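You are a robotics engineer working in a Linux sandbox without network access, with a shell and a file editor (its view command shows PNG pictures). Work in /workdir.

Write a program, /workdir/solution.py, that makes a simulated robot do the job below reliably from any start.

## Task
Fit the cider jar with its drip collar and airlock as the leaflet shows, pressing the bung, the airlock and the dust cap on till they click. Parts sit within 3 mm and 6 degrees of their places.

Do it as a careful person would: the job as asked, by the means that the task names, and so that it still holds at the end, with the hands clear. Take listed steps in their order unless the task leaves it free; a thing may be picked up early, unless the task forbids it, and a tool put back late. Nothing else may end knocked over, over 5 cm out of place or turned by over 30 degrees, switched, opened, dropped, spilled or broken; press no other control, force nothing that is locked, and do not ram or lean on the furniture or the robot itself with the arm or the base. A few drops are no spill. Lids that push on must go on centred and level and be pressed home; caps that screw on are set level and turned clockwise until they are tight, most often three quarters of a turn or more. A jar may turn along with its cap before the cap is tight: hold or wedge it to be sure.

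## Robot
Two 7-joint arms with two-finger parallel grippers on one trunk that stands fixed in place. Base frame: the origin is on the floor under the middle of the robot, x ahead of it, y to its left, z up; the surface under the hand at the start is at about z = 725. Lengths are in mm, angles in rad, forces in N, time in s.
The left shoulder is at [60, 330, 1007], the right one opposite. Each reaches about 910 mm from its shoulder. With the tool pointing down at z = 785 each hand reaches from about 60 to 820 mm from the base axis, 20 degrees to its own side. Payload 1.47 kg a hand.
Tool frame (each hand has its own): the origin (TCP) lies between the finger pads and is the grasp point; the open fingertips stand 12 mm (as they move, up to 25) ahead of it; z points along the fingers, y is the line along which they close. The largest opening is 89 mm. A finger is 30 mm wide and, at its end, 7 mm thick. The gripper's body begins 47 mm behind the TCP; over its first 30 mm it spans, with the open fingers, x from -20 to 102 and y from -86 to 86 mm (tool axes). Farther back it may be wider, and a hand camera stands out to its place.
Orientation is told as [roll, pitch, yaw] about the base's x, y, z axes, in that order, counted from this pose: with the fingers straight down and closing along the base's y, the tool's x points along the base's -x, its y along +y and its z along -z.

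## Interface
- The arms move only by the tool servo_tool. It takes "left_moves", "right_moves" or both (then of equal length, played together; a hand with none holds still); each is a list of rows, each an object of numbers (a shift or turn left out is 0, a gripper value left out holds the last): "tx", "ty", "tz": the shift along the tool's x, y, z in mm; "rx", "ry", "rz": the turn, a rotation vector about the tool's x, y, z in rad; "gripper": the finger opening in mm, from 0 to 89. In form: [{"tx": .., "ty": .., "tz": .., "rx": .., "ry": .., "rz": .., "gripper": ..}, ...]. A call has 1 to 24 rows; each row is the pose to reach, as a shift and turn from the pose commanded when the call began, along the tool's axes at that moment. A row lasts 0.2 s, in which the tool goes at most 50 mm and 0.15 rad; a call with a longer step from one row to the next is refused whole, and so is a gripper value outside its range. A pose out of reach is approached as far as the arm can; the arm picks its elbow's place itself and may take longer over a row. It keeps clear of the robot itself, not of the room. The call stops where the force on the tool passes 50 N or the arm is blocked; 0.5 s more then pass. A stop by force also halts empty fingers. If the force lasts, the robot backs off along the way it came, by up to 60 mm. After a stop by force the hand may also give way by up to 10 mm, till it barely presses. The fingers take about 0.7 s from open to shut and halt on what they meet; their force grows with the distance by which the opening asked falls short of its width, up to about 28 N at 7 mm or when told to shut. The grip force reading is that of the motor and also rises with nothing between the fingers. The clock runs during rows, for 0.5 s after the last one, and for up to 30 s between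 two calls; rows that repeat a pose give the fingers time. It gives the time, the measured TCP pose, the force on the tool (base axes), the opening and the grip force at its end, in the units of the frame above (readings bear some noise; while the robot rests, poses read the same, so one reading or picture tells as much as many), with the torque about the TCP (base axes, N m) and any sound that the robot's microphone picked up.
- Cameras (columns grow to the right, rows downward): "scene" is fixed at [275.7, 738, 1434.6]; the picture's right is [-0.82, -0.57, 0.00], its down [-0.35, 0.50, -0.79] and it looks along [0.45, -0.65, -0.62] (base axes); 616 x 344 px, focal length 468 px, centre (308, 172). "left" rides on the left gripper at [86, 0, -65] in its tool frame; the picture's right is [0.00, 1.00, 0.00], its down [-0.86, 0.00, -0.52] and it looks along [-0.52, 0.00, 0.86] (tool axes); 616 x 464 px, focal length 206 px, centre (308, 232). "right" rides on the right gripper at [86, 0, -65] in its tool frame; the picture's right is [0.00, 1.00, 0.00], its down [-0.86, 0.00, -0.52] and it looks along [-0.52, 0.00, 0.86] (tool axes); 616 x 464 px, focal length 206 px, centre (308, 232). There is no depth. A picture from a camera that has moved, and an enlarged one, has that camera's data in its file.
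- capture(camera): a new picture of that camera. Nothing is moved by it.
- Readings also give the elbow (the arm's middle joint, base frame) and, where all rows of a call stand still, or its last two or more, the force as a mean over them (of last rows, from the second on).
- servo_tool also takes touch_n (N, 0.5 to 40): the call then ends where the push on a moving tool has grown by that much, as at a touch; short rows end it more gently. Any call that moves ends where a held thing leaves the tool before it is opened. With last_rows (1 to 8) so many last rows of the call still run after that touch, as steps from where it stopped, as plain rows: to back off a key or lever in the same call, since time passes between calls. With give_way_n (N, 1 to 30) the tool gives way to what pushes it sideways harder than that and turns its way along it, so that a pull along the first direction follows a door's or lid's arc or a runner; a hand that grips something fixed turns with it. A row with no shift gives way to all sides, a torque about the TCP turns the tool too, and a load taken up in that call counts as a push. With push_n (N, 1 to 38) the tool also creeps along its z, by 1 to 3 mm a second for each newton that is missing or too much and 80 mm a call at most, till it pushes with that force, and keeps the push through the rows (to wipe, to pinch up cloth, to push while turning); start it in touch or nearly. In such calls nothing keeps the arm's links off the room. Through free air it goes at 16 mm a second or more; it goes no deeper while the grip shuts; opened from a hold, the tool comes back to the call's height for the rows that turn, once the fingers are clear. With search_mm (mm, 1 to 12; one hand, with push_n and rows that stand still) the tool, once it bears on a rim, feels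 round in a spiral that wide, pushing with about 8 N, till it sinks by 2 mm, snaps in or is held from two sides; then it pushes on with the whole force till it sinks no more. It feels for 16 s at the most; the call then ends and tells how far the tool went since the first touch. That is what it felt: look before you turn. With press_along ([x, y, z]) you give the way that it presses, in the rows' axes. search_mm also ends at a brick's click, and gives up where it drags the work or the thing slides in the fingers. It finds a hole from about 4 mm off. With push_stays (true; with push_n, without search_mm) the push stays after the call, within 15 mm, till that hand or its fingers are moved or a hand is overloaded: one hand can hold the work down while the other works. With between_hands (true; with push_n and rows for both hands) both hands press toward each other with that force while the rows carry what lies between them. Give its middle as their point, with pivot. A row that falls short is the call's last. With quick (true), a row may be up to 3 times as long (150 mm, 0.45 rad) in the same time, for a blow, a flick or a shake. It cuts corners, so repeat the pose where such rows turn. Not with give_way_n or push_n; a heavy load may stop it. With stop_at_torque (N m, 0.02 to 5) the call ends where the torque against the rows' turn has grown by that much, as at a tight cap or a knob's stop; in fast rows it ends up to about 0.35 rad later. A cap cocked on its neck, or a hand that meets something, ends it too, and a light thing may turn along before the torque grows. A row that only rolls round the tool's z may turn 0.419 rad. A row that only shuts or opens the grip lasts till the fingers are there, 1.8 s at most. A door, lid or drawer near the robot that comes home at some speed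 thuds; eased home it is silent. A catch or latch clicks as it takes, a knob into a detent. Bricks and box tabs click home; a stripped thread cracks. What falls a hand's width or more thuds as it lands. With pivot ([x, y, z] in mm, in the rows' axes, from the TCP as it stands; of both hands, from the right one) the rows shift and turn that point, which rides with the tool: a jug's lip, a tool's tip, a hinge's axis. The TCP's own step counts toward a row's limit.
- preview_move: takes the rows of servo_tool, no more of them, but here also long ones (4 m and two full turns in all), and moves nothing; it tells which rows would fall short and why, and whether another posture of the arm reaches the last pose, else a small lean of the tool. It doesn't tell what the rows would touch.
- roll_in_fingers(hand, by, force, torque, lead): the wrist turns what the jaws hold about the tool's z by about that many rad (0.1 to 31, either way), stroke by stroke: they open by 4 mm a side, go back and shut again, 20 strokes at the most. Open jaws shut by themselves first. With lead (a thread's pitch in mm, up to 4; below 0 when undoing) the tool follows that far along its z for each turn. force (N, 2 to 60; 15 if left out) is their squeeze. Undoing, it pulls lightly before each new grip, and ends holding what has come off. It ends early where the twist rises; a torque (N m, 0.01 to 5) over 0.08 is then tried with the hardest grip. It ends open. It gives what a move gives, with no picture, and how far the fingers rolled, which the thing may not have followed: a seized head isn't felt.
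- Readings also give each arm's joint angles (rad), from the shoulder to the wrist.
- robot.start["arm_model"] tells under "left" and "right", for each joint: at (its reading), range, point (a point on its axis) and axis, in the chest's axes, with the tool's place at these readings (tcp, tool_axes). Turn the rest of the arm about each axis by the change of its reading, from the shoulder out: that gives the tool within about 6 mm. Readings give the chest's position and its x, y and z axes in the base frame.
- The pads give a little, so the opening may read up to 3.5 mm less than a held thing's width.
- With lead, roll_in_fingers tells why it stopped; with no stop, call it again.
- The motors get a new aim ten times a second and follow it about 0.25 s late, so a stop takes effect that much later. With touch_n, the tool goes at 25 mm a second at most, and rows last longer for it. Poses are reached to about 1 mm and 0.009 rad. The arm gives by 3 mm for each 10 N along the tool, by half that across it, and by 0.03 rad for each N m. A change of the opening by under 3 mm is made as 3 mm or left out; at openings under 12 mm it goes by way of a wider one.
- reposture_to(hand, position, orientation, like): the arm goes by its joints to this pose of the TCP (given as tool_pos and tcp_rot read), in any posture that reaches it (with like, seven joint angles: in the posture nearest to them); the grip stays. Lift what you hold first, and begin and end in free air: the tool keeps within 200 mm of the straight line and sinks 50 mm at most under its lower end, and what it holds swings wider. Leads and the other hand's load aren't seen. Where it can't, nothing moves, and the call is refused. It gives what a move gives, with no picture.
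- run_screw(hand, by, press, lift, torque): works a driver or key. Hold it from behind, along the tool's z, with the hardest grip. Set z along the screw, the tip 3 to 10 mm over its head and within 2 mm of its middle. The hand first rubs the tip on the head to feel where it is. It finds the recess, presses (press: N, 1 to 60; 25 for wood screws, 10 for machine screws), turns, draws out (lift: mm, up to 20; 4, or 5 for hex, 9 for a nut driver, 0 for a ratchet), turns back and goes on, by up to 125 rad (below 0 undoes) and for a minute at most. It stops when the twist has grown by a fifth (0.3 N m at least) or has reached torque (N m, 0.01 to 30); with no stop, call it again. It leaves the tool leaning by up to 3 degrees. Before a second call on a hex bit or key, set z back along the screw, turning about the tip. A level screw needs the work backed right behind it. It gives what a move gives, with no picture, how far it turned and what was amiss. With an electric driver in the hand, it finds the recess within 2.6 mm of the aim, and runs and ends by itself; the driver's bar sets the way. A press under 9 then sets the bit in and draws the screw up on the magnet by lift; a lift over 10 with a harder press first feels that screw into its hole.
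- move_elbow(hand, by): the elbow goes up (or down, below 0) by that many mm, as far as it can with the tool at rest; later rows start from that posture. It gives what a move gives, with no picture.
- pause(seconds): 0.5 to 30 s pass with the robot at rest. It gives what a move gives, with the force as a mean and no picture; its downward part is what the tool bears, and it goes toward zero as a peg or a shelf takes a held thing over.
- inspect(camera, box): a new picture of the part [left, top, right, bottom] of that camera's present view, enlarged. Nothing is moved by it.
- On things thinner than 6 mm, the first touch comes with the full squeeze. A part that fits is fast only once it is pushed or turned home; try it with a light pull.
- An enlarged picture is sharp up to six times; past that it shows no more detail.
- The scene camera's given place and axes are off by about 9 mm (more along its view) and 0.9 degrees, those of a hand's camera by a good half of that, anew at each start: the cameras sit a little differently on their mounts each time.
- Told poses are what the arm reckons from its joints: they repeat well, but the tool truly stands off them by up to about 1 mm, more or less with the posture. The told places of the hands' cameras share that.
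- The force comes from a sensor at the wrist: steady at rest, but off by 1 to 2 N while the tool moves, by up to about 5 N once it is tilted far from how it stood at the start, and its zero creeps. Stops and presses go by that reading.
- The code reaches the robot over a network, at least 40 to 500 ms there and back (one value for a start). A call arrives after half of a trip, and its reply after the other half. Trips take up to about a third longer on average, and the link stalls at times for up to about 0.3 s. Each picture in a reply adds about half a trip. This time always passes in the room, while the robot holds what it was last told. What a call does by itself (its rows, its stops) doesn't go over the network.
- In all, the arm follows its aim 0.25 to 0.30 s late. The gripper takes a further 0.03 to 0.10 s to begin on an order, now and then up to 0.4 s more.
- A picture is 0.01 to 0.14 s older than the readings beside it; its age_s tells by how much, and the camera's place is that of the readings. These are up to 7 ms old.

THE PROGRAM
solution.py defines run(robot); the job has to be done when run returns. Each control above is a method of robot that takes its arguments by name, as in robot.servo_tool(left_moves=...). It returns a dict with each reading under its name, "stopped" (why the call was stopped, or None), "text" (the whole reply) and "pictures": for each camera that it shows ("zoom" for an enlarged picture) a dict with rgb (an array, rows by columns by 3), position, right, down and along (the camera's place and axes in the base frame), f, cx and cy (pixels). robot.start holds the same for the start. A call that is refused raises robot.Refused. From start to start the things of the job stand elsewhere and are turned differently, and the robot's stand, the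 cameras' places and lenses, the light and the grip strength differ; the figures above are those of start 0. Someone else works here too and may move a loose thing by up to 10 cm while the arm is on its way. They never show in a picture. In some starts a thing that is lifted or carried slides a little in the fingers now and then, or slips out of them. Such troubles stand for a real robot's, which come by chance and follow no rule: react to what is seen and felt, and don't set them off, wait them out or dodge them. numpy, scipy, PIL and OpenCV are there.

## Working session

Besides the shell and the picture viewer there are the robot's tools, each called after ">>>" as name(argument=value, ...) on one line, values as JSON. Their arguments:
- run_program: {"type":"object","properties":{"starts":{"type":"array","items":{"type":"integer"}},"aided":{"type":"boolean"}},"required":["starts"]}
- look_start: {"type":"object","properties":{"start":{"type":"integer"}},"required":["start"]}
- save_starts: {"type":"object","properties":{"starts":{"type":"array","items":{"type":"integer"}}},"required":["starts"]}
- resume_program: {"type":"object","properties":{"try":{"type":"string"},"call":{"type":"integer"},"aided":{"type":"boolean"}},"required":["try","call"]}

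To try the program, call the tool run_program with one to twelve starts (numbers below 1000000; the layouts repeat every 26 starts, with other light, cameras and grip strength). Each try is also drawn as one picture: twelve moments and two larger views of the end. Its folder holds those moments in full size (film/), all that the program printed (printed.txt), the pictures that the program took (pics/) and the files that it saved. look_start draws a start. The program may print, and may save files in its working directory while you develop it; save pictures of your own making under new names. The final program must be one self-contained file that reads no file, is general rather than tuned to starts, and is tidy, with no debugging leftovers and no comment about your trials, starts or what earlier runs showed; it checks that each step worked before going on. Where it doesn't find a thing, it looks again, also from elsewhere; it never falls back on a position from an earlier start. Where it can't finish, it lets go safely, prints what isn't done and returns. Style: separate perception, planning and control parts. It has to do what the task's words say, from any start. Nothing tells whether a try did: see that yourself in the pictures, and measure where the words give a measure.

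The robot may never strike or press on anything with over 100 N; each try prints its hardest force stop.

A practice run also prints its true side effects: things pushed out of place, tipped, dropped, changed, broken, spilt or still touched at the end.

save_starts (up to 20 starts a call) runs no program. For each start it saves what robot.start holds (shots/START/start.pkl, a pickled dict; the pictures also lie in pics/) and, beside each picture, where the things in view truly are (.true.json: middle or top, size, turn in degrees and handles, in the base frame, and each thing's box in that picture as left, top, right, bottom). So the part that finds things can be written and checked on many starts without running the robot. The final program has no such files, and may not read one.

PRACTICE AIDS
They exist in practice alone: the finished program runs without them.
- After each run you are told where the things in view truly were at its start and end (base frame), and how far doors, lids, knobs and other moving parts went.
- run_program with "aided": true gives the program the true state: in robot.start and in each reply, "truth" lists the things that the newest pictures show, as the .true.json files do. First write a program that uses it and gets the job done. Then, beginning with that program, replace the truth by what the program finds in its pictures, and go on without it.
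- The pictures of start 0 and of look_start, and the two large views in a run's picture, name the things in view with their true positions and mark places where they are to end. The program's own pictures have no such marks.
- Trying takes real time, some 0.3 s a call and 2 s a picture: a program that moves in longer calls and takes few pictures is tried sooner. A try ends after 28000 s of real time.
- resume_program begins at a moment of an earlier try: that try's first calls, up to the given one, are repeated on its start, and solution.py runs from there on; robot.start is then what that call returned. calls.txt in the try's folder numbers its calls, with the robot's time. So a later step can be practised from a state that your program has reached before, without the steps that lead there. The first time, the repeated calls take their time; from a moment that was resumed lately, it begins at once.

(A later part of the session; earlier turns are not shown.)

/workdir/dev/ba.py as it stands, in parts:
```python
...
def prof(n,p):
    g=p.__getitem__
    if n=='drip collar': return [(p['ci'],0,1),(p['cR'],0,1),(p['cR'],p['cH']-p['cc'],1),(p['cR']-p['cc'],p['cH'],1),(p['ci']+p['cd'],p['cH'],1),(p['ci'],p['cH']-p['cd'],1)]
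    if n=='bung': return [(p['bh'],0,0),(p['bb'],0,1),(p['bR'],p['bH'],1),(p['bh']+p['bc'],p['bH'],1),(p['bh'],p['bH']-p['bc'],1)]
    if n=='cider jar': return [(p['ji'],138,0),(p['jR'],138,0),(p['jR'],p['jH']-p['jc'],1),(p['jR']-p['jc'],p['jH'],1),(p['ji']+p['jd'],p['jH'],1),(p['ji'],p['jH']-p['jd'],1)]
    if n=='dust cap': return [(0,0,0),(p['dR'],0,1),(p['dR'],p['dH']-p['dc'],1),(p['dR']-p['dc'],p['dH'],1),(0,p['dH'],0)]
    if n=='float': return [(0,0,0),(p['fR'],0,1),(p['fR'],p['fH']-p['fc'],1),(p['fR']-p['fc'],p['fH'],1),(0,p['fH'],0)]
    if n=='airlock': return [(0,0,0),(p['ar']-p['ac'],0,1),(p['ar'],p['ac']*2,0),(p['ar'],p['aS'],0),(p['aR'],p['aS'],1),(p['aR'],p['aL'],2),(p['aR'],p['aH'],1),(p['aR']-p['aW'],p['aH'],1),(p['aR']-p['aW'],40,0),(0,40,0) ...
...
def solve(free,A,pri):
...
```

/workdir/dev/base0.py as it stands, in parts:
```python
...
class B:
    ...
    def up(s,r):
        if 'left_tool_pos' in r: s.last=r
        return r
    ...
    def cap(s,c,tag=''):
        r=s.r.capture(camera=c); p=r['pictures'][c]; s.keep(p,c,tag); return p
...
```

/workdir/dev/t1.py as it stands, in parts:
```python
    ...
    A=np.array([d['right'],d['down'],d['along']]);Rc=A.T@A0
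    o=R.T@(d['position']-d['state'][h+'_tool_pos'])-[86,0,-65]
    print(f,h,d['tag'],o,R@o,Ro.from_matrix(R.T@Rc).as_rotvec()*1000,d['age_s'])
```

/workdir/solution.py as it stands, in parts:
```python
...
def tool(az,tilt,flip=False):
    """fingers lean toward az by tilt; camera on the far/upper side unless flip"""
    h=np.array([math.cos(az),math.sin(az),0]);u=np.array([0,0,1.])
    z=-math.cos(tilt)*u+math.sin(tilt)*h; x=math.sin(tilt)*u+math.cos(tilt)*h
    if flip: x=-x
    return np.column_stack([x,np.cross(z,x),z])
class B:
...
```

```bash
mkdir -p /workdir/dev/src; cd /workdir; cat > dev/src/a_geometry.py <<'E'
"""Fit the cider jar with its drip collar, bung, airlock, float and dust cap.

Lengths are in mm, angles in rad and forces in N. Poses are 4 x 4 matrices in the base frame
unless a name says otherwise. The file has five parts: geometry, perception, planning, control
and the job itself.
"""
import itertools
import math
from dataclasses import dataclass
from functools import cached_property

import cv2
import numpy as np
from scipy.spatial.transform import Rotation

# ======================================================================================
# Geometry: poses, the shapes of the parts and the shape of the hand
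# ======================================================================================

TABLE = 725.0
UP = np.array([0.0, 0.0, 1.0])
FINGERS_DOWN = np.diag([-1.0, 1.0, -1.0])
FULL_OPENING = 89.0


def unit(v):
    v = np.asarray(v, float)
    return v / (np.linalg.norm(v, axis=-1, keepdims=True) + 1e-12)


def heading(angle):
    return np.array([math.cos(angle), math.sin(angle), 0.0])


def bearing(v):
    return math.atan2(v[1], v[0])


def angle_between(a, b):
    return math.acos(np.clip(unit(a) @ unit(b), -1.0, 1.0))


def turn(vector):
    """The rotation matrix of a rotation vector."""
    return cv2.Rodrigues(np.array(vector, float))[0]


def turn_vector(matrix):
    return Rotation.from_matrix(matrix).as_rotvec()


def pose(position=(0.0, 0.0, 0.0), axes=None):
    result = np.eye(4)
    result[:3, 3] = position
    if axes is not None:
        result[:3, :3] = axes
    return result


def inverse(frame):
    return pose(-frame[:3, :3].T @ frame[:3, 3], frame[:3, :3].T)


def shifted(frame, shift):
    return pose(frame[:3, 3] + shift, frame[:3, :3])


def raised(frame, height):
    return shifted(frame, height * UP)


def turned_about(pivot, vector):
    """The motion that turns things about a point."""
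    axes = turn(vector)
    return pose(pivot - axes @ pivot, axes)


def apply(frame, points):
    return np.asarray(points, float) @ frame[:3, :3].T + frame[:3, 3]


def between(start, end, shares):
    """Poses on the straight way from one pose to another."""
    spin = turn_vector(start[:3, :3].T @ end[:3, :3])
    return [pose(start[:3, 3] + share * (end[:3, 3] - start[:3, 3]),
                 start[:3, :3] @ turn(share * spin)) for share in shares]


def gap(start, end):
    """The distance and the angle between two poses."""
    cosine = (np.trace(start[:3, :3].T @ end[:3, :3]) - 1) / 2
    return np.linalg.norm(end[:3, 3] - start[:3, 3]), math.acos(np.clip(cosine, -1.0, 1.0))


def leaning(azimuth, tilt):
    """Tool axes with the fingers leaning toward an azimuth and the camera on that side."""
    out = heading(azimuth)
    x = math.sin(tilt) * UP + math.cos(tilt) * out
    z = math.sin(tilt) * out - math.cos(tilt) * UP
    return np.column_stack([x, np.cross(z, x), z])


@dataclass(frozen=True, eq=False)
class Shape:
    """A solid of revolution, the way up it stands on the finished jar."""
    name: str
    profile: tuple          # (radius, height) corners, counter-clockwise
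    rings: tuple            # (radius, height) of the edges that show in a picture
    stripe: tuple = None    # (radius, height) of a dark line round it

    @cached_property
    def radius(self):
        return max(r for r, _ in self.profile)

    @cached_property
    def height(self):
        return max(z for _, z in self.profile)

    @cached_property
    def _section(self):
        image = np.zeros((int(10 * self.height) + 21, int(10 * self.radius) + 11), np.uint8)
        cv2.fillPoly(image, [np.round(10 * np.array(self.profile)).astype(np.int32) + (0, 10)], 1)
        return cv2.erode(image, np.ones((3, 3), np.uint8)).astype(bool)

    def contains(self, r, z):
        rows, columns = self._section.shape
        return self._section[np.clip(10 * z + 10.5, 0, rows - 1).astype(int),
                             np.clip(10 * r + 0.5, 0, columns - 1).astype(int)]

    @cached_property
    def _distances(self):
        image = np.ones((int(2 * self.height) + 401, int(2 * self.radius) + 201), np.uint8)
        outer = [(0.0, 0.0)] + self.outside + [(0.0, self.height)]
        cv2.fillPoly(image, [np.round(2 * np.array(outer)).astype(np.int32) + (0, 200)], 0)
        return (cv2.distanceTransform(image, cv2.DIST_L2, 5)
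                - cv2.distanceTransform(1 - image, cv2.DIST_L2, 5)) / 2

    def distance(self, r, z):
        """The distance to the solid with its hollows filled; it levels off at 100 mm."""
        rows, columns = self._distances.shape
        return self._distances[np.clip(2 * z + 200.5, 0, rows - 1).astype(int),
                               np.clip(2 * r + 0.5, 0, columns - 1).astype(int)]

    @cached_property
    def outside(self):
        """The corners of the outer wall, from the bottom up."""
        heights = [z for _, z in self.profile]
        first = len(heights) - 1 - heights[::-1].index(0) if heights[-1] else 1
        return list(self.profile[first:heights.index(self.height) + 1])


JAR = Shape(
    "cider jar",
    ((0, 0), (72, 0), (76, 4), (76, 92), (73, 106), (65, 119), (52, 129), (37, 135.5), (22, 139),
     (22, 163.5), (20.5, 165), (17.9, 165), (16.4, 163.5), (16.4, 130), (0, 130)),
    rings=((22, 163.5), (20.5, 165), (17.9, 165), (16.4, 163.5)))
COLLAR = Shape(
    "drip collar",
    ((24, 0), (28, 0), (29, 1), (29, 15), (28, 16), (24, 16), (23, 15), (23, 1)),
    rings=((29, 1), (29, 15), (28, 16), (24, 16), (23, 15), (23, 1)))
BUNG = Shape(
    "bung",
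    ((5.2, 0), (14.35, 0), (18.65, 34), (6.7, 34), (5.2, 32.5)),
    rings=((5.2, 0), (14.35, 0), (18.65, 34), (6.7, 34), (5.2, 32.5)))
AIRLOCK = Shape(
    "airlock",
    ((0, 0), (4, 0), (5, 2), (5, 30.3), (18.5, 30.3), (18.5, 85), (16.3, 85), (16.3, 33), (0, 33)),
    rings=((4, 0), (18.5, 30.3), (18.5, 85), (16.3, 85)),
    stripe=(18.6, 54.3))
FLOAT = Shape(
    "float",
    ((11, 0), (12.5, 0), (12.5, 38.5), (11, 40), (0, 40), (0, 38), (11, 38)),
    rings=((11, 0), (12.5, 0), (12.5, 38.5), (11, 40)))
CAP = Shape(
    "dust cap",
    ((19, 0), (22, 0), (22, 12.8), (20.8, 14), (0, 14), (0, 12), (19, 12)),
    rings=((19, 0), (22, 0), (22, 12.8), (20.8, 14)))
PARTS = (COLLAR, BUNG, AIRLOCK, FLOAT, CAP)


@dataclass(frozen=True, eq=False)
class Body:
    """A shape somewhere: the middle of its lower end and the direction of its upper end."""
    shape: Shape
    foot: np.ndarray
    axis: np.ndarray

    def at(self, height):
        return self.foot + height * self.axis

    @property
    def centre(self):
        return self.at(self.shape.height / 2)

    @property
    def top(self):
        return self.at(self.shape.height)

    @property
    def tilt(self):
        return angle_between(self.axis, UP)

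    def moved(self, motion):
        return Body(self.shape, apply(motion, self.foot), motion[:3, :3] @ self.axis)

    def polar(self, points):
        """The points' distances from the axis and their heights along it."""
        offset = points - self.foot
        z = offset @ self.axis
        return np.sqrt(np.maximum(np.einsum("...i,...i", offset, offset) - z * z, 0.0)), z

    def distance(self, points):
        return self.shape.distance(*self.polar(points))

    def circle(self, radius, height, count):
        """Points on a circle round the axis, and its tangents there."""
        a = unit(np.cross(self.axis, (0.31, 0.83, 0.46)))
        b = np.cross(self.axis, a)
        angles = np.linspace(0, 2 * math.pi, count, endpoint=False)[:, None]
        return (self.at(height) + radius * (np.cos(angles) * a + np.sin(angles) * b),
                np.cos(angles) * b - np.sin(angles) * a)


def upright(shape, foot):
    return Body(shape, np.array(foot, float), UP)


def fingertip(opening):
    """How far the fingertips stand ahead of the TCP; the fingers swing on 55 mm links."""
    return math.sqrt(55.0 ** 2 - (opening / 2 - 8.9) ** 2) - 29.95


def finger_boxes(opening):
    """(lowest corner, highest corner) of the fingers and their links, in the tool frame."""
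    tip, y = fingertip(opening), opening / 2
    one_side = [((-15.5, y, tip - 40), (15.5, y + 7, tip)),
                ((-9, y + 5, tip - 45), (9, y + 14, tip - 13)),
                ((-16, y + 3, tip - 62), (16, y + 26, tip - 38))]
    return one_side + [((x0, -y1, z0), (x1, -y0, z1)) for (x0, y0, z0), (x1, y1, z1) in one_side]


PALM = ((-22, -55, -100), (22, 55, -47))
CAMERA = pose((86, 0, -65), np.array([[0, 1, 0], [-0.8564, 0, -0.5163], [-0.5163, 0, 0.8564]]).T)


E
cat > dev/src/b_fit.py <<'E'
# ======================================================================================
# Perception: camera views and the fitting of shapes to their edges
# ======================================================================================

@dataclass(frozen=True)
class Mount:
    """How a hand camera truly sits on its hand."""
    frame: np.ndarray
    zoom: float = 1.0


class View:
    """A picture and the camera that took it."""

    def __init__(self, picture, mount=None, opening=None):
        told = pose(picture["position"],
                    np.column_stack([picture["right"], picture["down"], picture["along"]]))
        self.tool = None if mount is None else told @ inverse(CAMERA)
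        self.frame = told if mount is None else self.tool @ mount.frame
        self.eye = self.frame[:3, 3]
        self.f = picture["f"] * (1.0 if mount is None else mount.zoom)
        self.centre = np.array([picture["cx"], picture["cy"]]) - 0.5
        self.rgb = picture["rgb"]
        self.size = np.array(self.rgb.shape[1::-1])
        self.opening = opening

    def project(self, points):
        local = (points - self.eye) @ self.frame[:3, :3]
        return local[..., :2] / np.maximum(local[..., 2:], 1.0) * self.f + self.centre

    def onto_level(self, pixels, height):
        """Where the rays through some pixels meet a level plane."""
        slopes = (np.asarray(pixels, float) - self.centre) / self.f
        rays = np.concatenate([slopes, np.ones_like(slopes[..., :1])], -1) @ self.frame[:3, :3].T
        return self.eye + rays * (height - self.eye[2]) / np.minimum(rays[..., 2:], -1e-3)

    def scale(self, point):
        """Pixels to a millimetre at a point."""
        return self.f / max((point - self.eye) @ self.frame[:3, 2], 1.0)

    def shows(self, pixels, border=4):
        return ((pixels >= border) & (pixels <= self.size - 1 - border)).all(-1)

    def look_up(self, image, pixels):
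        index = np.clip(pixels + 0.5, 0, self.size - 1).astype(int)
        return image[index[..., 1], index[..., 0]]

    @cached_property
    def smooth(self):
        return cv2.GaussianBlur(self.rgb.astype(np.float32), (0, 0), 1.1)

    @cached_property
    def _edge_tensor(self):
        gx, gy = (cv2.Sobel(self.smooth, cv2.CV_32F, *order) / 8 for order in ((1, 0), (0, 1)))
        xx, xy, yy = (gx * gx).sum(-1), (gx * gy).sum(-1), (gy * gy).sum(-1)
        return np.dstack([xx - yy, 2 * xy]) / (np.sqrt(xx + yy)[..., None] + 4.0) ** 2

    def edge_field(self, blur):
        """Edge strength and direction (as cosine and sine of the doubled angle), spread out."""
        return cv2.GaussianBlur(self._edge_tensor, (0, 0), max(blur, 0.6))

    def sample(self, pixels):
        return cv2.remap(self.smooth, pixels.astype(np.float32), None, cv2.INTER_LINEAR,
                         borderMode=cv2.BORDER_REPLICATE)


@dataclass(frozen=True)
class Edges:
    """Points where a picture should show an edge, or a dark line, along a tangent."""
    points: np.ndarray
    tangents: np.ndarray
    dark: np.ndarray

    def __getitem__(self, keep):
        return Edges(self.points[keep], self.tangents[keep], self.dark[keep])

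    def moved(self, motion):
        return Edges(apply(motion, self.points), self.tangents @ motion[:3, :3].T, self.dark)

    def in_picture(self, view):
        """The pixels and the edge normals there."""
        pixels = view.project(self.points)
        along = unit(view.project(self.points + 0.1 * self.tangents) - pixels)
        return pixels, along[:, ::-1] * (1, -1)


def joined_edges(pieces):
    return Edges(np.vstack([points for points, _, _ in pieces]),
                 np.vstack([np.broadcast_to(unit(tangents), points.shape)
                            for points, tangents, _ in pieces]),
                 np.concatenate([np.full(len(points), dark) for points, _, dark in pieces]))


def body_edges(body, eye):
    """A body's rings and the straight outlines of its walls, as seen from an eye."""
    shape = body.shape
    pieces = [(*body.circle(r, z, int(12 + 2.5 * r)), False) for r, z in shape.rings]
    if shape.stripe:
        pieces.append((*body.circle(*shape.stripe, 90), True))
    distance, level = body.polar(eye)
    toward = unit(eye - body.at(level))
    for (r0, z0), (r1, z1) in zip(shape.outside, shape.outside[1:]):
        if z1 - z0 < 8 or r0 > 40:
            continue
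        cosine = (r0 + (r1 - r0) * (level - z0) / (z1 - z0)) / max(distance, 1e-3)
        if abs(cosine) > 0.97:
            continue
        for side in (1, -1):
            out = cosine * toward + side * math.sqrt(1 - cosine ** 2) * np.cross(body.axis, toward)
            low, high = body.at(z0) + r0 * out, body.at(z1) + r1 * out
            shares = np.linspace(0.08, 0.92, int((z1 - z0) / 1.6))[:, None]
            pieces.append((low + shares * (high - low), high - low, False))
    return joined_edges(pieces)


def hidden_by_bodies(points, eye, bodies):
    rays = unit(eye - points)
    hidden = np.zeros(len(points), bool)
    for body in bodies:
        bound = math.hypot(body.shape.radius, body.shape.height / 2)
        nearest = np.einsum("ij,ij->i", body.centre - points, rays)
        miss = np.linalg.norm(points + nearest[:, None] * rays - body.centre, axis=1)
        near = np.flatnonzero((miss < bound) & (nearest > -bound) & ~hidden)
        steps = np.maximum(nearest[near, None] + np.linspace(-bound, bound, 90), 0.7)
        samples = points[near, None] + steps[..., None] * rays[near, None]
        hidden[near] = body.shape.contains(*body.polar(samples)).any(1)
    return hidden


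def hidden_by_hand(points, eye, tool, opening):
    to_tool = inverse(tool)
    start = apply(to_tool, eye)
    rays = apply(to_tool, points) - start + 1e-9
    hidden = np.zeros(len(points), bool)
    for low, high in finger_boxes(opening) + [PALM]:
        a, b = (np.array(low) - 0.6 - start) / rays, (np.array(high) + 0.6 - start) / rays
        hidden |= np.minimum(a, b).max(1) < np.minimum(np.maximum(a, b).min(1), 1.0)
    return hidden


def visible_edges(view, bodies, others=()):
    """The edges of some bodies that neither they, the hand nor other bodies hide."""
    pieces = [body_edges(body, view.eye) for body in bodies]
    edges = Edges(*(np.concatenate([getattr(piece, field) for piece in pieces])
                    for field in ("points", "tangents", "dark")))
    edges = edges[view.shows(view.project(edges.points))]
    if view.tool is not None:
        edges = edges[~hidden_by_hand(edges.points, view.eye, view.tool, view.opening)]
    return edges[~hidden_by_bodies(edges.points, view.eye, [*bodies, *others])]


def match_edges(view, edges, width):
    """The nearest strong edge across each model edge: pixels, normals, offsets and weights."""
    pixels, normals = edges.in_picture(view)
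    steps = np.arange(-width - 0.5, width + 0.51, 0.25)
    colours = view.sample(pixels[:, None] + normals[:, None] * steps[:, None])
    strength = np.linalg.norm(colours[:, 4:] - colours[:, :-4], axis=-1)
    brightness = colours.mean(-1)[edges.dark]
    strength[edges.dark] = (brightness.max(1, keepdims=True) - brightness[:, 2:-2]) / 2
    steps = steps[2:-2]
    peaks = np.zeros_like(strength)
    inner = strength[:, 1:-1]
    peaks[:, 1:-1] = inner * ((inner >= strength[:, :-2]) & (inner >= strength[:, 2:]))
    best = (peaks / (peaks + 8) * np.exp(-0.5 * (steps / width) ** 2)).argmax(1)
    found = peaks[np.arange(len(best)), best]
    return pixels, normals, steps[best], np.clip((found - 1.5) / 5, 0, 1)


@dataclass(frozen=True)
class Freedom:
    """One way in which a fit may move a model: a shift or a turn, up to some amount."""
    twist: np.ndarray
    reach: float
    step: float


def slide(direction, reach, step=1.0):
    return Freedom(np.concatenate([direction, np.zeros(3)]), reach, step)


def swing(direction, reach, step=0.04):
    return Freedom(np.concatenate([np.zeros(3), direction]), reach, step)


@dataclass(frozen=True)
class Fit:
    motion: np.ndarray
    support: float      # the share of the model's visible edges that the picture confirms
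    count: int          # how many edge points were visible


class EdgeFitter:
    """Moves a model, by a grid search and then by least squares, onto the edges in some views.

    `edges_of(view, motion)` gives the model's visible edges after a motion.
    """

    def __init__(self, views, edges_of, pivot, freedoms):
        self.views, self.edges_of, self.pivot = views, edges_of, pivot
        self.twists = np.array([freedom.twist for freedom in freedoms])
        self.reach = np.array([freedom.reach for freedom in freedoms])
        self.step = np.array([freedom.step for freedom in freedoms])

    def best(self, tries=4):
        fits = [self._refine(amounts) for amounts in self._search(tries)]
        return max(fits, key=lambda fit: fit.support, default=Fit(np.eye(4), 0.0, 0))

    def _motion(self, amounts):
        twist = amounts @ self.twists
        return shifted(turned_about(self.pivot, twist[3:]), twist[:3])

    def _search(self, tries):
        counts = (self.reach / self.step).astype(int)
        grid = np.array(list(itertools.product(*(range(-n, n + 1) for n in counts))))
        twists = (grid * self.step) @ self.twists
        turns = Rotation.from_rotvec(twists[:, 3:]).as_matrix().transpose(0, 2, 1)
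        scores = np.zeros(len(grid))
        for view in self.views:
            edges = self.edges_of(view, np.eye(4))
            if len(edges.points) < 12:
                continue
            edges = edges[::1 + len(edges.points) // 200]
            nx, ny = edges.in_picture(view)[1].T
            direction = np.column_stack([nx * nx - ny * ny, 2 * nx * ny])
            field = view.edge_field(0.5 * self.step[0] * view.scale(self.pivot))
            for part in np.array_split(np.arange(len(grid)), 1 + len(grid) // 2000):
                points = (edges.points - self.pivot) @ turns[part]
                pixels = view.project(points + (self.pivot + twists[part, :3])[:, None])
                agreement = (view.look_up(field, pixels) * direction).sum(-1)
                scores[part] += np.sqrt(np.maximum(agreement, 0)).sum(1)
        starts = []
        while len(starts) < tries and scores.max() > 0:
            cell = grid[scores.argmax()]
            starts.append(cell * self.step)
            scores[np.abs(grid - cell).max(1) <= 1] = 0
        return starts

    def _refine(self, amounts):
        for width in (1.0, 0.7, 0.45, 0.3):
            visible = [self.edges_of(view, self._motion(amounts)) for view in self.views]
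            if sum(len(edges.points) for edges in visible) < 12:
                return Fit(self._motion(amounts), 0.0, 0)
            for _ in range(2):
                rows, errors, weights = self._linearise(visible, amounts, width)
                prior = np.diag(1 / self.reach ** 2)
                change = np.linalg.solve(rows.T @ (rows * weights[:, None]) + 4 * prior,
                                         rows.T @ (errors * weights) - 4 * prior @ amounts)
                step = self._motion(amounts + change) @ inverse(self._motion(amounts))
                visible = [edges.moved(step) for edges in visible]
                amounts = amounts + change
        _, _, weights = self._linearise(visible, amounts, 0.3)
        return Fit(self._motion(amounts), float(weights.mean()), len(weights))

    def _linearise(self, visible, amounts, width):
        pivot = apply(self._motion(amounts), self.pivot)
        rows, errors, weights = [], [], []
        for view, edges in zip(self.views, visible):
            if not len(edges.points):
                continue
            span = max(width * view.scale(pivot), 2.5)
            pixels, normals, offsets, found = match_edges(view, edges, span)
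            flow = self.twists[:, None, :3] + np.cross(self.twists[:, None, 3:], edges.points - pivot)
            rows.append(((view.project(edges.points + 1e-3 * flow) - pixels) * normals).sum(-1).T * 1e3)
            errors.append(offsets)
            weights.append(found / (1 + (offsets / (0.5 * span)) ** 2))
        return np.vstack(rows), np.concatenate(errors), np.concatenate(weights)


def fit_bodies(views, bodies, freedoms, others=(), pivot=None):
    """Fits bodies that move as one; gives them moved, and the fit."""
    def edges_of(view, motion):
        return visible_edges(view, [body.moved(motion) for body in bodies], others)

    fit = EdgeFitter(views, edges_of, bodies[0].centre if pivot is None else pivot, freedoms).best()
    return [body.moved(fit.motion) for body in bodies], fit


def finger_edges(opening):
    """The outlines of the fingers that the hand's own camera sees, in the tool frame."""
    lines = (((-15.25, 0.05, -6), (-15.25, 0.05, -32), 20),
             ((-10, 0.05, -1.04), (10, 0.05, -1.04), 16),
             ((15.45, 7.04, -4), (15.45, 7.04, -14), 12),
             ((14.45, 3, -1.22), (14.45, 6, -1.22), 12),
             ((15.45, 3, -39.85), (15.45, 6, -39.85), 8))
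    pieces = []
    for side, (start, end, count) in itertools.product((1, -1), lines):
        points = (np.linspace(start, end, count) + (0, opening / 2, fingertip(opening))) * (1, side, 1)
        pieces.append((points, points[1] - points[0], False))
    return joined_edges(pieces)


def calibrate_mount(pictures, openings):
    """Finds a hand camera's true place from pictures of its own fingers."""
    at_rest = dict(zip(("right", "down", "along", "position"), CAMERA[:3].T))

    def attempt(zoom, start, reach):
        views = [View({**picture, **at_rest}, Mount(start, zoom), opening)
                 for picture, opening in zip(pictures, openings)]

        def edges_of(view, motion):
            edges = finger_edges(view.opening).moved(motion)
            return edges[view.shows(view.project(edges.points))]

        freedoms = ([slide(axis, reach) for axis in np.eye(3)]
                    + [swing(axis, 0.012) for axis in np.eye(3)])
        fit = EdgeFitter(views, edges_of, np.zeros(3), freedoms).best()
        return Mount(inverse(fit.motion) @ start, zoom), fit.support

    mount, _ = attempt(1.0, CAMERA, 11.0)
    return attempt(1.0, mount.frame, 0.9)


E
cat > dev/t3.py <<'E'
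import pickle,time
exec(open('dev/src/a_geometry.py').read()+open('dev/src/b_fit.py').read())
np.set_printoptions(precision=2,suppress=True,linewidth=170)
for s in (JAR,*PARTS): print(s.name,s.outside)
D=[d for d in pickle.load(open('runs/005_start22/data.pkl','rb'))['pics'] if d['tag'].startswith('fing')]
M={}
for h in ('left','right'):
  for sel in ([2],[2,4],[0,1,2,3,4]):
    P=[d for d in D if d['cam']==h];P=[P[i] for i in sel];t=time.time()
    m,s=calibrate_mount(P,[d['state'][h+'_gripper_width']+.1 for d in P]);e=inverse(CAMERA)@m.frame
    print(h,sel,e[:3,3],np.degrees(turn_vector(e[:3,:3])),round(s,2),round(time.time()-t,1));M[h]=m
S={s.name:s for s in (JAR,*PARTS)}
T={'cider jar':(522,83),'drip collar':(634,339),'bung':(603,247.5),'dust cap':(607,-55),'float':(744,15),'airlock':(588,-172)}
for d in pickle.load(open('runs/004_start22/data.pkl','rb'))['pics']:
    if d['f']<500 or d['cam']=='scene':continue
    v=View(d,M[d['cam']],88.9);s=S[d['tag']];b0=upright(s,(*T[s.name],725))
    if s is AIRLOCK: a=-heading(np.radians(4));b0=Body(s,b0.foot+18.5*UP-42.5*a,a)
    b=b0.moved(pose((4,-3,1)));t=time.time()
    (b,),f=fit_bodies([v],[b],[slide([1,0,0],8),slide([0,1,0],8),slide(UP,3)]+([swing(UP,.1)] if s is AIRLOCK else []))
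    print(d['cam'],s.name,b.centre-b0.centre,round(f.support,2),f.count,round(time.time()-t,2))
E
python3 dev/t3.py
```

```text
cider jar [(72, 0), (76, 4), (76, 92), (73, 106), (65, 119), (52, 129), (37, 135.5), (22, 139), (22, 163.5), (20.5, 165)]
drip collar [(28, 0), (29, 1), (29, 15), (28, 16)]
bung [(14.35, 0), (18.65, 34)]
airlock [(4, 0), (5, 2), (5, 30.3), (18.5, 30.3), (18.5, 85)]
float [(12.5, 0), (12.5, 38.5), (11, 40)]
dust cap [(22, 0), (22, 12.8), (20.8, 14)]
left [2] [-3.64 -0.69 -0.25] [ 0.19  0.01 -0.06] 0.97 0.4
left [2, 4] [-3.55 -0.75 -0.21] [ 0.16 -0.04 -0.09] 0.94 0.7
left [0, 1, 2, 3, 4] [-3.57 -0.42 -0.02] [ 0.31 -0.03 -0.11] 0.93 1.6
right [2] [-2.29  5.01  4.52] [-0.1   0.18  0.32] 0.96 0.3
right [2, 4] [-2.19  5.07  4.53] [-0.09  0.14  0.35] 0.94 0.7
right [0, 1, 2, 3, 4] [-2.21  5.43  4.68] [0.12 0.15 0.36] 0.92 1.4
left drip collar [ 0.01  0.37 -0.31] 0.85 376 0.26
left drip collar [0.06 0.76 0.23] 0.81 393 0.28
left drip collar [-0.1   0.03 -0.1 ] 0.86 395 0.26
left bung [-0.03  0.29  1.02] 0.93 134 0.16
left bung [-0.51  0.5   1.  ] 0.89 169 0.16
left bung [ 0.2  -0.17  0.54] 0.89 166 0.19
left cider jar [0.4  0.17 0.25] 0.93 239 0.17
left cider jar [0.29 0.5  0.59] 0.88 269 0.15
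left cider jar [ 0.03 -0.01  0.2 ] 0.88 269 0.16
left cider jar [ 0.22 -0.    0.26] 0.88 269 0.2
right dust cap [ 1.53 -1.03 -0.76] 0.96 131 0.16
right dust cap [ 1.65 -0.51  0.03] 0.89 178 0.18
right dust cap [ 1.28 -1.14 -0.31] 0.93 175 0.17
right airlock [ 1.25 -0.8  -1.83] 0.74 218 0.32
right airlock [ 2.03 -0.08 -0.83] 0.76 279 0.32
right airlock [ 1.23 -1.04 -0.22] 0.74 250 0.31
right float [ 1.13 -0.11  0.23] 0.82 82 0.1
right float [1.58 0.72 0.51] 0.82 152 0.18
right float [ 1.46 -0.96 -0.04] 0.87 150 0.19
```

```bash
cd /workdir; cat > dev/rec.py <<'E'


# ---------------------------------------------------------------- dev recorder
import pickle as _pickle
np.set_printoptions(precision=2, suppress=True, linewidth=170)
_LOG = []
class _Rec:
    def __init__(self, robot):
        self._r = robot; self.Refused = robot.Refused; self.start = robot.start
        _LOG.append(('start', {}, robot.start))
    def __getattr__(self, name):
        f = getattr(self._r, name)
        def call(**kw):
            r = f(**kw); _LOG.append((name, kw, r)); return r
        return call
_run = run
def run(robot):
    try: _run(_Rec(robot))
    finally:
        for _, _, r in _LOG:
            r['pictures'] = {k: {**p, 'rgb': None} for k, p in r.get('pictures', {}).items()}
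        _pickle.dump(_LOG, open('calls.pkl', 'wb'))
E
cat > dev/exp1.py <<'E'
SHOULDER={'left':np.array([60,330,1007.]),'right':np.array([60,-330,1007.])}
class H:
    def __init__(s,robot,side): s.r=robot;s.side=side;s.last=robot.start;s.mount=Mount(CAMERA)
    def g(s,k): return s.last[s.side+'_'+k]
    @property
    def pose(s): return pose(s.g('tool_pos'),Rotation.from_euler('xyz',s.g('tcp_rot')).as_matrix()@FINGERS_DOWN)
    def servo(s,rows,tag='',**kw):
        s.last=s.r.servo_tool(**{s.side+'_moves':rows},**kw)
        extra={k:v for k,v in s.last.items() if not k.startswith(('left_','right_','chest')) and k not in('text','truth','pictures','time_s') and v}
        if tag or extra: print(s.side[0],tag,s.g('tool_pos'),'F',s.g('contact_force'),'w',s.g('gripper_width'),s.g('grip_force'),extra or '')
        return s.last
    def go(s,T,step=40,tag='',w=None,still=2,**kw):
        while True:
            D=inverse(s.pose)@T;d,a=gap(s.pose,T);n=int(max(1,math.ceil(d/step),math.ceil(a/.13)))
            x=np.r_[D[:3,3],turn_vector(D[:3,:3])]
            rows=[dict(zip(('tx','ty','tz','rx','ry','rz'),map(float,x*min(k,n)/n))) for k in range(1,n+1+still)]
            if w is not None: rows[0]['gripper']=w
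            r=s.servo(rows[:24],tag,**kw)
            if n<=24 or r['stopped']: return r
    def grip(s,w): return s.servo([{'gripper':w}],'grip %g'%w)
    def zoom(s,P,size):
        v=View(dict(position=(s.pose@CAMERA)[:3,3],**dict(zip(('right','down','along'),(s.pose@CAMERA)[:3,:3].T)),f=206.3,cx=308,cy=232,rgb=np.zeros((464,616,3))),s.mount)
        u=v.project(P);h=min(max(size/2*v.scale(P),30),231);u=np.clip(u,(h*1.33,h),(616-h*1.33,464-h))
        return s.r.inspect(camera=s.side,box=[int(u[0]-h*1.32),int(u[1]-h),int(u[0]+h*1.32),int(u[1]+h)])['pictures']['zoom']
    def look(s,P,size): return View(s.zoom(P,size),s.mount,s.g('gripper_width')+.1)
    def calib(s):
        P=[];W=[]
        for w in (70,25):
            s.servo([{'gripper':w}]);P.append(s.zoom(apply(s.pose,(0,0,5)),max(65,w+15)));W.append(s.g('gripper_width')+.1)
        s.mount,q=calibrate_mount(P,W);e=inverse(CAMERA)@s.mount.frame;print('mount',e[:3,3],np.degrees(turn_vector(e[:3,:3])),q)
N=[0]
def draw(v,bodies,others=()):
    im=v.rgb[:,:,::-1].copy()
    for u in v.project(visible_edges(v,bodies,others).points): cv2.circle(im,tuple(np.round(u).astype(int)),1,(0,255,0),-1)
    N[0]+=1;cv2.imwrite('fit%02d.png'%N[0],im)
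X,Y=np.eye(3)[:2]
def run(robot):
    T={t['name']:t for t in robot.start['truth']}
    L,R=H(robot,'left'),H(robot,'right')
    for h in (L,R):
        r=robot.reposture_to(hand=h.side,position=[430,SHOULDER[h.side][1]*1.1,1050],orientation=Rotation.from_matrix(leaning(0,.3)@FINGERS_DOWN).as_euler('xyz').tolist(),like=[0,-.5,0,2.3,0,1,0]);h.last=r
        print(r['time_s'],h.g('joint angles'),h.g('tool_pos'));h.servo([{}]*2);h.calib()
    jar=upright(JAR,(*T['cider jar']['centre'][:2],725));stack=[jar]
    def truth(n):
        r=robot.capture(camera='scene');print('   truth',[(t['name'],t['centre'],t['tilt']) for t in r['truth'] if t['name'] in (n,'cider jar')])
    for shape,h,tilt,tipz,entry,depth in [(COLLAR,L,0.0,2,165,30),(BUNG,L,0.0,22,165,30),(AIRLOCK,R,0,0,0,35),(FLOAT,R,0.4,26,0,0),(CAP,R,0.3,2,0,20)]:
        print('=====',shape.name)
        t=T[shape.name];b=upright(shape,(*t['centre'][:2],725));w=2*shape.radius;az=bearing(b.foot-SHOULDER[h.side])
        if shape is AIRLOCK:
            a=-heading(np.radians(t['yaw']));b=Body(shape,b.foot+18.5*UP-42.5*a,a);A=leaning(bearing(a)+np.pi/2*0,0)
            A=leaning(bearing(a),0)
            gp=lambda b: pose(b.at(60)+UP*(fingertip(w)-10),leaning(bearing(b.axis),0))
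        else:
            A=leaning(az,tilt);s,c=math.sin(tilt),math.cos(tilt)
            gp=lambda b: pose(b.at(tipz)-A@[-15*min(1,tilt*3),0,fingertip(w)]+UP*(15*s*(1-min(1,tilt*3))),A)
        G=gp(b);top=G.copy();top[2,3]=960
        if shape is AIRLOCK:
            h.go(pose(top[:3,3],leaning(az-1.5,0)))
        h.go(top,w=w+16);h.go(raised(G,70));print(h.g('joint angles'))
        v=h.look(b.centre,max(w,shape.height)+35)
        (b,),f=fit_bodies([v],[b],[slide(X,6),slide(Y,6),slide(UP,3)]+([swing(UP,.1)] if shape is AIRLOCK else []));draw(v,[b]);print('fit',b.centre,f.support)
        G=h.pose@inverse(v.tool)@gp(b);h.go(G,step=20,tag='down');held=b.moved(inverse(gp(b)))
        h.grip(w-8);h.go(raised(G,60),step=20,tag='lift')
        def inhand(held):
            P=h.pose;v=h.look(apply(P,held.centre),max(w,shape.height)+35);P=v.tool
            (b,),f=fit_bodies([v],[held.moved(P)],[slide(P[:3,0],4),slide(P[:3,2],4),slide(P[:3,1],.9),swing(P[:3,1],.12),swing(np.cross(P[:3,1],P[:3,:3]@held.axis),.03)]);draw(v,[b]);n=b.moved(inverse(P))
            print('inhand',n.foot-held.foot,np.degrees(np.cross(held.axis,n.axis)),round(f.support,2),f.count);return n
        held=inhand(held);h.go(top)
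        az=bearing(jar.foot-SHOULDER[h.side]);A=leaning(az,np.pi/2 if shape is AIRLOCK else tilt)
        def pp(foot):
            a=A@held.axis;B=turn(np.cross(a,UP))@A;return pose(foot-B@held.foot,B)
        tgt=stack[-1] if shape is not CAP else stack[-2]
        if shape is BUNG: tgt=jar
        up=h.pose;up[2,3]=max(960,pp(tgt.top+25*UP)[2,3]);h.go(up)
        if shape is AIRLOCK: h.go(pose(pp(tgt.top+45*UP-90*heading(az))[:3,3],leaning(az-1.5,0.3)))
        h.go(pp(tgt.top+20*UP-(90 if shape is AIRLOCK else 60)*heading(az)),tag='view');print(h.g('joint angles'))
        v=h.look(tgt.top,75);(tgt,),f=fit_bodies([v],[tgt],[slide(X,6),slide(Y,6),slide(UP,4)],[x for x in stack if x is not tgt]+[held.moved(v.tool)]);draw(v,[tgt],[held.moved(v.tool)]);print('target',tgt.top,f.support,f.count)
        off=h.pose[:3,3]-v.tool[:3,3]
        held=inhand(held)
        G=shifted(pp(tgt.top+5*UP),off);h.go(raised(G,10),step=20);h.go(G,step=5);print('err',h.pose[:3,3]-G[:3,3]);h.go(G,tag='above');print('err',h.pose[:3,3]-G[:3,3])
        z0=G[2,3]-5;draw(h.look(tgt.top,110),[tgt])
        if shape is FLOAT:
            h.go(raised(G,-5-23),step=3,touch_n=3,tag='touch');print('depth',z0-h.pose[2,3])
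        else:
            h.go(raised(G,-5-depth),step=3,touch_n=3,tag='touch');print('depth',z0-h.pose[2,3])
            if shape is not COLLAR:
              for k in range(9):
                r=h.servo([dict(zip(('tx','ty','tz'),map(float,-1.5*h.pose[2,:3])))]*3,'press');print('depth',round(z0-h.pose[2,3],1))
                if h.g('contact_force')[2]>32 or 'click' in r['text']: break
              print(r['text'][-200:]);h.go(raised(h.pose,h.g('contact_force')[2]/5),tag='ease')
        nb=upright(shape,(*tgt.top[:2],tgt.top[2]-(z0-h.pose[2,3])))
        h.grip(w+14);h.go(raised(h.pose,50),step=20);truth(shape.name)
        v=h.look(nb.top,100);draw(v,[nb],stack);stack.append(nb)
        h.go(pose([430,SHOULDER[h.side][1]*1.1,1050],leaning(0,.3)))
E
cat dev/src/a_geometry.py dev/src/b_fit.py dev/exp1.py dev/rec.py > solution.py
```

```text
(no output)
```

>>> run_program(starts=[22], aided=true)

```text
start 22: the program ran to its end; ended at 222 s after 157 calls; force stops 0; side effects: cj cap on the floor; picture: runs/006_start22/film.png
truly, at the start (base frame, mm): cider jar middle [522.0, 83.0, 807.0], turned -107.0 degrees; drip collar middle [634.0, 339.0, 733.0], turned -73.0 degrees; float middle [744.0, 15.0, 745.0], turned 145.0 degrees; bung middle [603.0, 248.0, 742.0], turned -81.0 degrees; airlock middle [588.0, -172.0, 743.0], turned 4.0 degrees; dust cap middle [607.0, -55.0, 732.0], turned -107.0 degrees; airlock holder middle [690.0, -90.0, 739.0], turned -90.0 degrees
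truly, at the end (base frame, mm): cider jar middle [522.0, 83.0, 807.0], turned -107.0 degrees; drip collar middle [523.0, 83.0, 871.0], turned -103.0 degrees; float middle [744.0, 15.0, 745.0], turned 145.0 degrees; bung middle [520.0, 84.0, 897.0], turned -100.0 degrees; airlock middle [435.0, -115.0, 744.0], turned 136.0 degrees; dust cap middle [620.0, -540.0, 7.0], turned 11.0 degrees
right hand out of reach, approached as far as the arm can': 'row 3 (row 3: joint 6 at its end (1 is at the shoulder); short by 4.0 mm and 0.0 rad)', "right joints allow a turn about the tool's z of": [0.175, -5.934]}
depth -16.033482656105207
r press [493.9, 56.8, 1046.0] F [0.1, 0.0, 0.2] w 44.0 27.8 {"right joints allow a turn about the tool's z of": [0.175, -5.934]}
depth -14.1
r press [494.3, 56.5, 1045.0] F [0.0, 0.0, 0.3] w 44.0 27.8 {"right joints allow a turn about the tool's z of": [0.175, -6.109]}
depth -13.1
r press [494.1, 56.5, 1042.9] F [0.1, -0.1, 0.1] w 44.0 27.4 {"right joints allow a turn about the tool's z of": [0.175, -6.109]}
depth -11.0
r press [494.2, 56.4, 1041.8] F [0.0, 0.0, 0.2] w 44.0 27.4 {"right joints allow a turn about the tool's z of": [0.175, -6.109]}
depth -9.9
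r press [494.1, 56.6, 1040.5] F [0.1, 0.0, 0.2] w 44.0 26.7 {"right joints allow a turn about the tool's z of": [0.349, -6.109]}
depth -8.6
r press [494.2, 56.7, 1038.8] F [-0.1, -0.1, 0.1] w 44.0 27.7 {"right joints allow a turn about the tool's z of": [0.349, -6.109]}
depth -6.9
r press [494.2, 56.6, 1037.7] F [0.1, 0.0, 0.2] w 44.0 27.3 {"right joints allow a turn about the tool's z of": [0.349, -6.109]}
depth -5.8
r press [494.3, 56.8, 1035.6] F [0.1, 0.0, 0.2] w 44.0 27.3 {"right joints allow a turn about the tool's z of": [0.349, -6.109]}
depth -3.7
r press [494.2, 56.5, 1034.7] F [0.0, 0.0, 0.2] w 44.0 27.3 {"right joints allow a turn about the tool's z of": [0.349, -6.109]}
depth -2.8
ight_elbow: [227.1, -136.0, 1159.0]
right joints allow a turn about the tool's z of: [0.349, -6.109]
chest position: [-0.0, 0.0, 1007.2]
chest axes: [[1.0, 0.0, 0.0], [0.0, 1.0, 0.0], [0.0, 0.0, 1.0]]
r ease [494.2, 56.5, 1034.7] F [0.1, -0.1, 0.3] w 44.0 27.5 {"right joints allow a turn about the tool's z of": [0.349, -6.109]}
r grip 58 [494.2, 56.5, 1034.7] F [0.0, 0.0, 0.4] w 58.0 0.1 {"right joints allow a turn about the tool's z of": [0.349, -6.109], 'heard': 'thud, thud'}
r  [493.7, 55.2, 1052.2] F [0.1, 0.3, 0.1] w 58.0 0.0 {'right hand out of reach, approached as far as the arm can': 'row 2 (row 2: joint 6 at its end (1 is at the shoulder); short by 16.0 mm and 0.0 rad)', "right joints allow a turn about the tool's z of": [0.175, -5.934]}
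   truth [('cider jar', [522.0, 83.0, 807.0], 0), ('dust cap', [290.0, -316.0, 747.0], 90)]
r  [428.9, -362.7, 1049.9] F [0.1, 0.0, 0.1] w 58.0 0.1 {"right joints allow a turn about the tool's z of": [1.047, -5.934], 'heard': 'thud'}
```

```bash
cd /workdir; sed -E 's/\{?"(left|right) joints allow[^]]*\]\}?//' runs/006_start22/printed.txt | cut -c1-220 | awk '/===== float/{exit} {print}' | grep -v -e '^[lr]  \[.*[0-9] $' | paste -sd'|' | sed 's/|depth/ depth/g' | tr '|' '\n' | head -90
```

```text
3.8 [-0.03, -0.611, -0.061, 2.442, -0.012, 1.012, -0.075] [429.9, 363.5, 1050.3]
mount [-3.71 -0.84 -0.24] [ 0.1   0.01 -0.15] 0.8919611270558945
12.2 [-0.026, -0.611, -0.063, 2.443, -0.016, 1.009, -0.077] [430.1, -362.7, 1049.6]
mount [-2.1   5.09  4.51] [-0.07  0.09  0.35] 0.9318686520043447
===== drip collar
[0.003, 0.52, -0.023, 1.78, 0.017, 0.841, -0.01]
fit [633.66 339.24 733.37] 0.8169281347511117
l down [633.8, 338.7, 748.0] F [0.1, -0.1, 0.3] w 74.4 0.0 
l grip 50 [633.7, 338.8, 748.2] F [0.2, 0.1, 0.1] w 58.0 27.6 
l lift [633.5, 338.1, 808.0] F [0.3, 0.2, 0.0] w 58.0 27.2 
inhand [-0.13 -0.04 -0.17] [0.29 0.07 0.  ] 0.84 358
l view [470.3, 110.8, 933.0] F [0.1, 0.0, -0.1] w 58.0 27.0 
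[0.269, 0.019, 0.22, 2.122, 0.002, 0.997, 0.0]
target [521.97  83.11 890.51] 0.8855305854404156 269
inhand [ 0.01  0.01 -0.01] [-0.05  0.02  0.  ] 0.82 360
err [-0.08  0.16 -0.08]
l above [522.3, 82.7, 918.5] F [0.1, 0.0, -0.2] w 58.0 27.3 
err [ 0.02 -0.04  0.02]
l touch [522.2, 82.5, 886.2] F [0.1, -0.1, 0.5] w 58.0 27.4 {'stopped': "stopped in row 14 (left hand): the force on the tool changed by as much as was asked; the commanded pose now lies on the row's line, as far along a depth 27.276928279106528
l grip 72 [522.2, 82.5, 886.2] F [0.1, 0.0, 0.2] w 71.6 0.1 
   truth [('cider jar', [522.0, 83.0, 807.0], 0), ('drip collar', [523.0, 83.0, 871.0], 0)]
===== bung
[0.117, 0.407, 0.037, 1.885, -0.024, 0.848, 0.023]
fit [602.89 247.41 742.77] 0.9031290886464552
l down [602.9, 246.7, 772.0] F [-0.1, 0.2, 0.4] w 53.6 0.0 
l grip 29.3 [603.1, 246.8, 772.5] F [-0.6, 0.2, 2.8] w 34.4 14.7 
l lift [603.3, 247.4, 830.8] F [-0.1, 0.0, -0.3] w 34.4 15.0 
inhand [-6.22  0.26  4.92] [-0.16 -2.42 -0.  ] 0.63 144
l view [472.5, 109.3, 960.7] F [0.0, 0.0, 0.0] w 34.4 14.8 
[0.276, -0.03, 0.213, 2.103, 0.005, 1.026, -0.003]
target [522.28  83.22 890.4 ] 0.8914292800581975 269
inhand [-0.37  0.11  0.22] [-0.15 -0.27 -0.01] 0.65 143
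err [ 0.55 -0.02 -0.6 ]
l above [525.8, 80.8, 947.1] F [0.1, 0.1, 0.0] w 37.2 27.0 
err [ 0.05 -0.02  0.3 ]
l touch [525.1, 80.7, 936.7] F [0.1, 0.1, 0.2] w 37.2 27.8 {'stopped': "stopped in row 6 (left hand): the force on the tool changed by as much as was asked; the commanded pose now lies on the row's line, as far along as  depth 5.103865767835828
l press [525.1, 80.7, 936.6] F [-0.4, 0.4, 2.5] w 37.2 27.5  depth 5.2
l press [525.2, 80.5, 936.7] F [-1.4, 1.0, 6.0] w 37.2 27.8  depth 5.1
l press [525.3, 80.5, 936.7] F [-2.4, 1.8, 7.6] w 37.2 27.1  depth 5.1
l press [525.4, 80.5, 936.6] F [-3.8, 2.6, 10.7] w 37.2 27.8  depth 5.2
l press [525.5, 80.5, 936.6] F [-4.5, 3.1, 12.4] w 37.2 27.7  depth 5.2
l press [525.6, 80.6, 936.6] F [-5.8, 3.9, 15.4] w 37.2 27.9  depth 5.2
l press [525.7, 80.7, 936.5] F [-6.0, 4.0, 16.7] w 37.2 27.9  depth 5.3
l press [525.8, 80.8, 936.4] F [-6.8, 3.7, 19.0] w 37.2 27.0  depth 5.4
l press [526.0, 80.7, 936.5] F [-7.4, 3.7, 20.8] w 37.2 27.2  depth 5.3
lbow: [-64.9, -329.9, 1277.0]
left joints allow a turn about the tool's z of: [3.142, -2.967]
chest position: [-0.5, 0.0, 1007.2]
chest axes: [[1.0, 0.0, 0.0006], [0.0, 1.0, 0.0], [-0.0006, 0.0, 1.0]]
l ease [526.2, 80.7, 936.7] F [-3.2, 2.3, 14.0] w 37.2 27.3 
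l grip 51.3 [526.0, 80.8, 936.7] F [0.0, 0.2, 0.3] w 51.2 0.0 
   truth [('cider jar', [522.0, 83.0, 807.0], 0), ('bung', [519.0, 84.0, 899.0], 35)]
===== airlock
[1.161, 0.632, -0.977, 1.927, 0.651, 0.937, 2.941]
fit [ 589.34 -172.84  742.76] 0.7898661180426304
r down [571.2, -173.2, 757.9] F [0.1, 0.1, 0.2] w 53.2 0.0 
r grip 29 [571.2, -173.2, 758.1] F [0.2, 0.1, 0.2] w 36.8 27.8 
r lift [572.2, -174.0, 817.8] F [0.2, 0.1, -0.1] w 36.8 26.9 
inhand [-0.06 -0.05 -0.05] [-0.    0.17  0.04] 0.75 198
r view [444.8, 14.0, 999.3] F [-0.2, -0.1, 1.2] w 36.8 27.1 
[1.745, 0.798, -1.152, 2.658, -0.002, -1.475, 0.707]
target [522.28  83.22 919.29] 0.0 0
inhand [ 0.01 -0.01  0.15] [0.   0.01 0.01] 0.84 198
err [ 0.45 -0.06 -0.02]
r above [510.0, 73.7, 984.6] F [-0.2, -0.3, 1.0] w 36.8 27.6 
err [-0.55 -0.46 -0.02]
r touch [510.2, 73.7, 982.9] F [0.0, -0.4, 2.0] w 36.8 27.3 {'stopped': "stopped in row 3 (right hand): the force on the tool changed by as much as was asked; the commanded pose now lies on the row's line, as far along a depth -3.2764374786287362
r press [510.2, 73.6, 982.8] F [-0.3, -0.5, 3.9] w 36.8 27.0  depth -3.2
r press [510.6, 73.6, 982.4] F [-0.2, -0.5, 6.7] w 36.8 27.0  depth -2.8
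r press [510.8, 73.9, 982.0] F [-0.2, -1.1, 8.0] w 36.8 27.4  depth -2.4
r press [510.7, 73.6, 981.8] F [0.1, -0.4, 9.3] w 36.8 27.6  depth -2.2
r press [511.0, 73.6, 981.5] F [-0.4, -0.3, 12.1] w 36.8 27.2  depth -1.9
r press [510.9, 74.2, 981.0] F [-0.6, -0.2, 12.4] w 36.8 27.3  depth -1.4
r press [510.5, 75.4, 979.6] F [-1.5, 0.8, 12.3] w 36.8 27.0  depth 0.0
r press [509.8, 75.7, 978.4] F [-2.0, 1.6, 13.6] w 36.8 27.9  depth 1.2
r press [509.5, 75.5, 977.4] F [-3.0, 0.8, 14.6] w 36.8 26.9  depth 2.2
lbow: [102.9, -72.0, 1149.0]
right joints allow a turn about the tool's z of: [5.061, -5.061]
chest position: [-0.3, 0.0, 1007.2]
chest axes: [[1.0, 0.0, 0.0003], [0.0, 1.0, 0.0], [-0.0003, 0.0, 1.0]]
r ease [509.6, 75.5, 977.0] F [-2.1, 1.2, 9.7] w 36.8 27.0 
r grip 51 [509.5, 75.5, 976.6] F [-0.3, -0.2, 1.3] w 51.6 0.0 
r  [510.7, 73.9, 1022.1] F [-0.3, -0.2, 1.1] w 51.2 0.0 , 'heard': 'thud, thud'}
   truth [('cider jar', [522.0, 83.0, 807.0], 0), ('airlock', [403.0, -86.0, 744.0], 90)]
```

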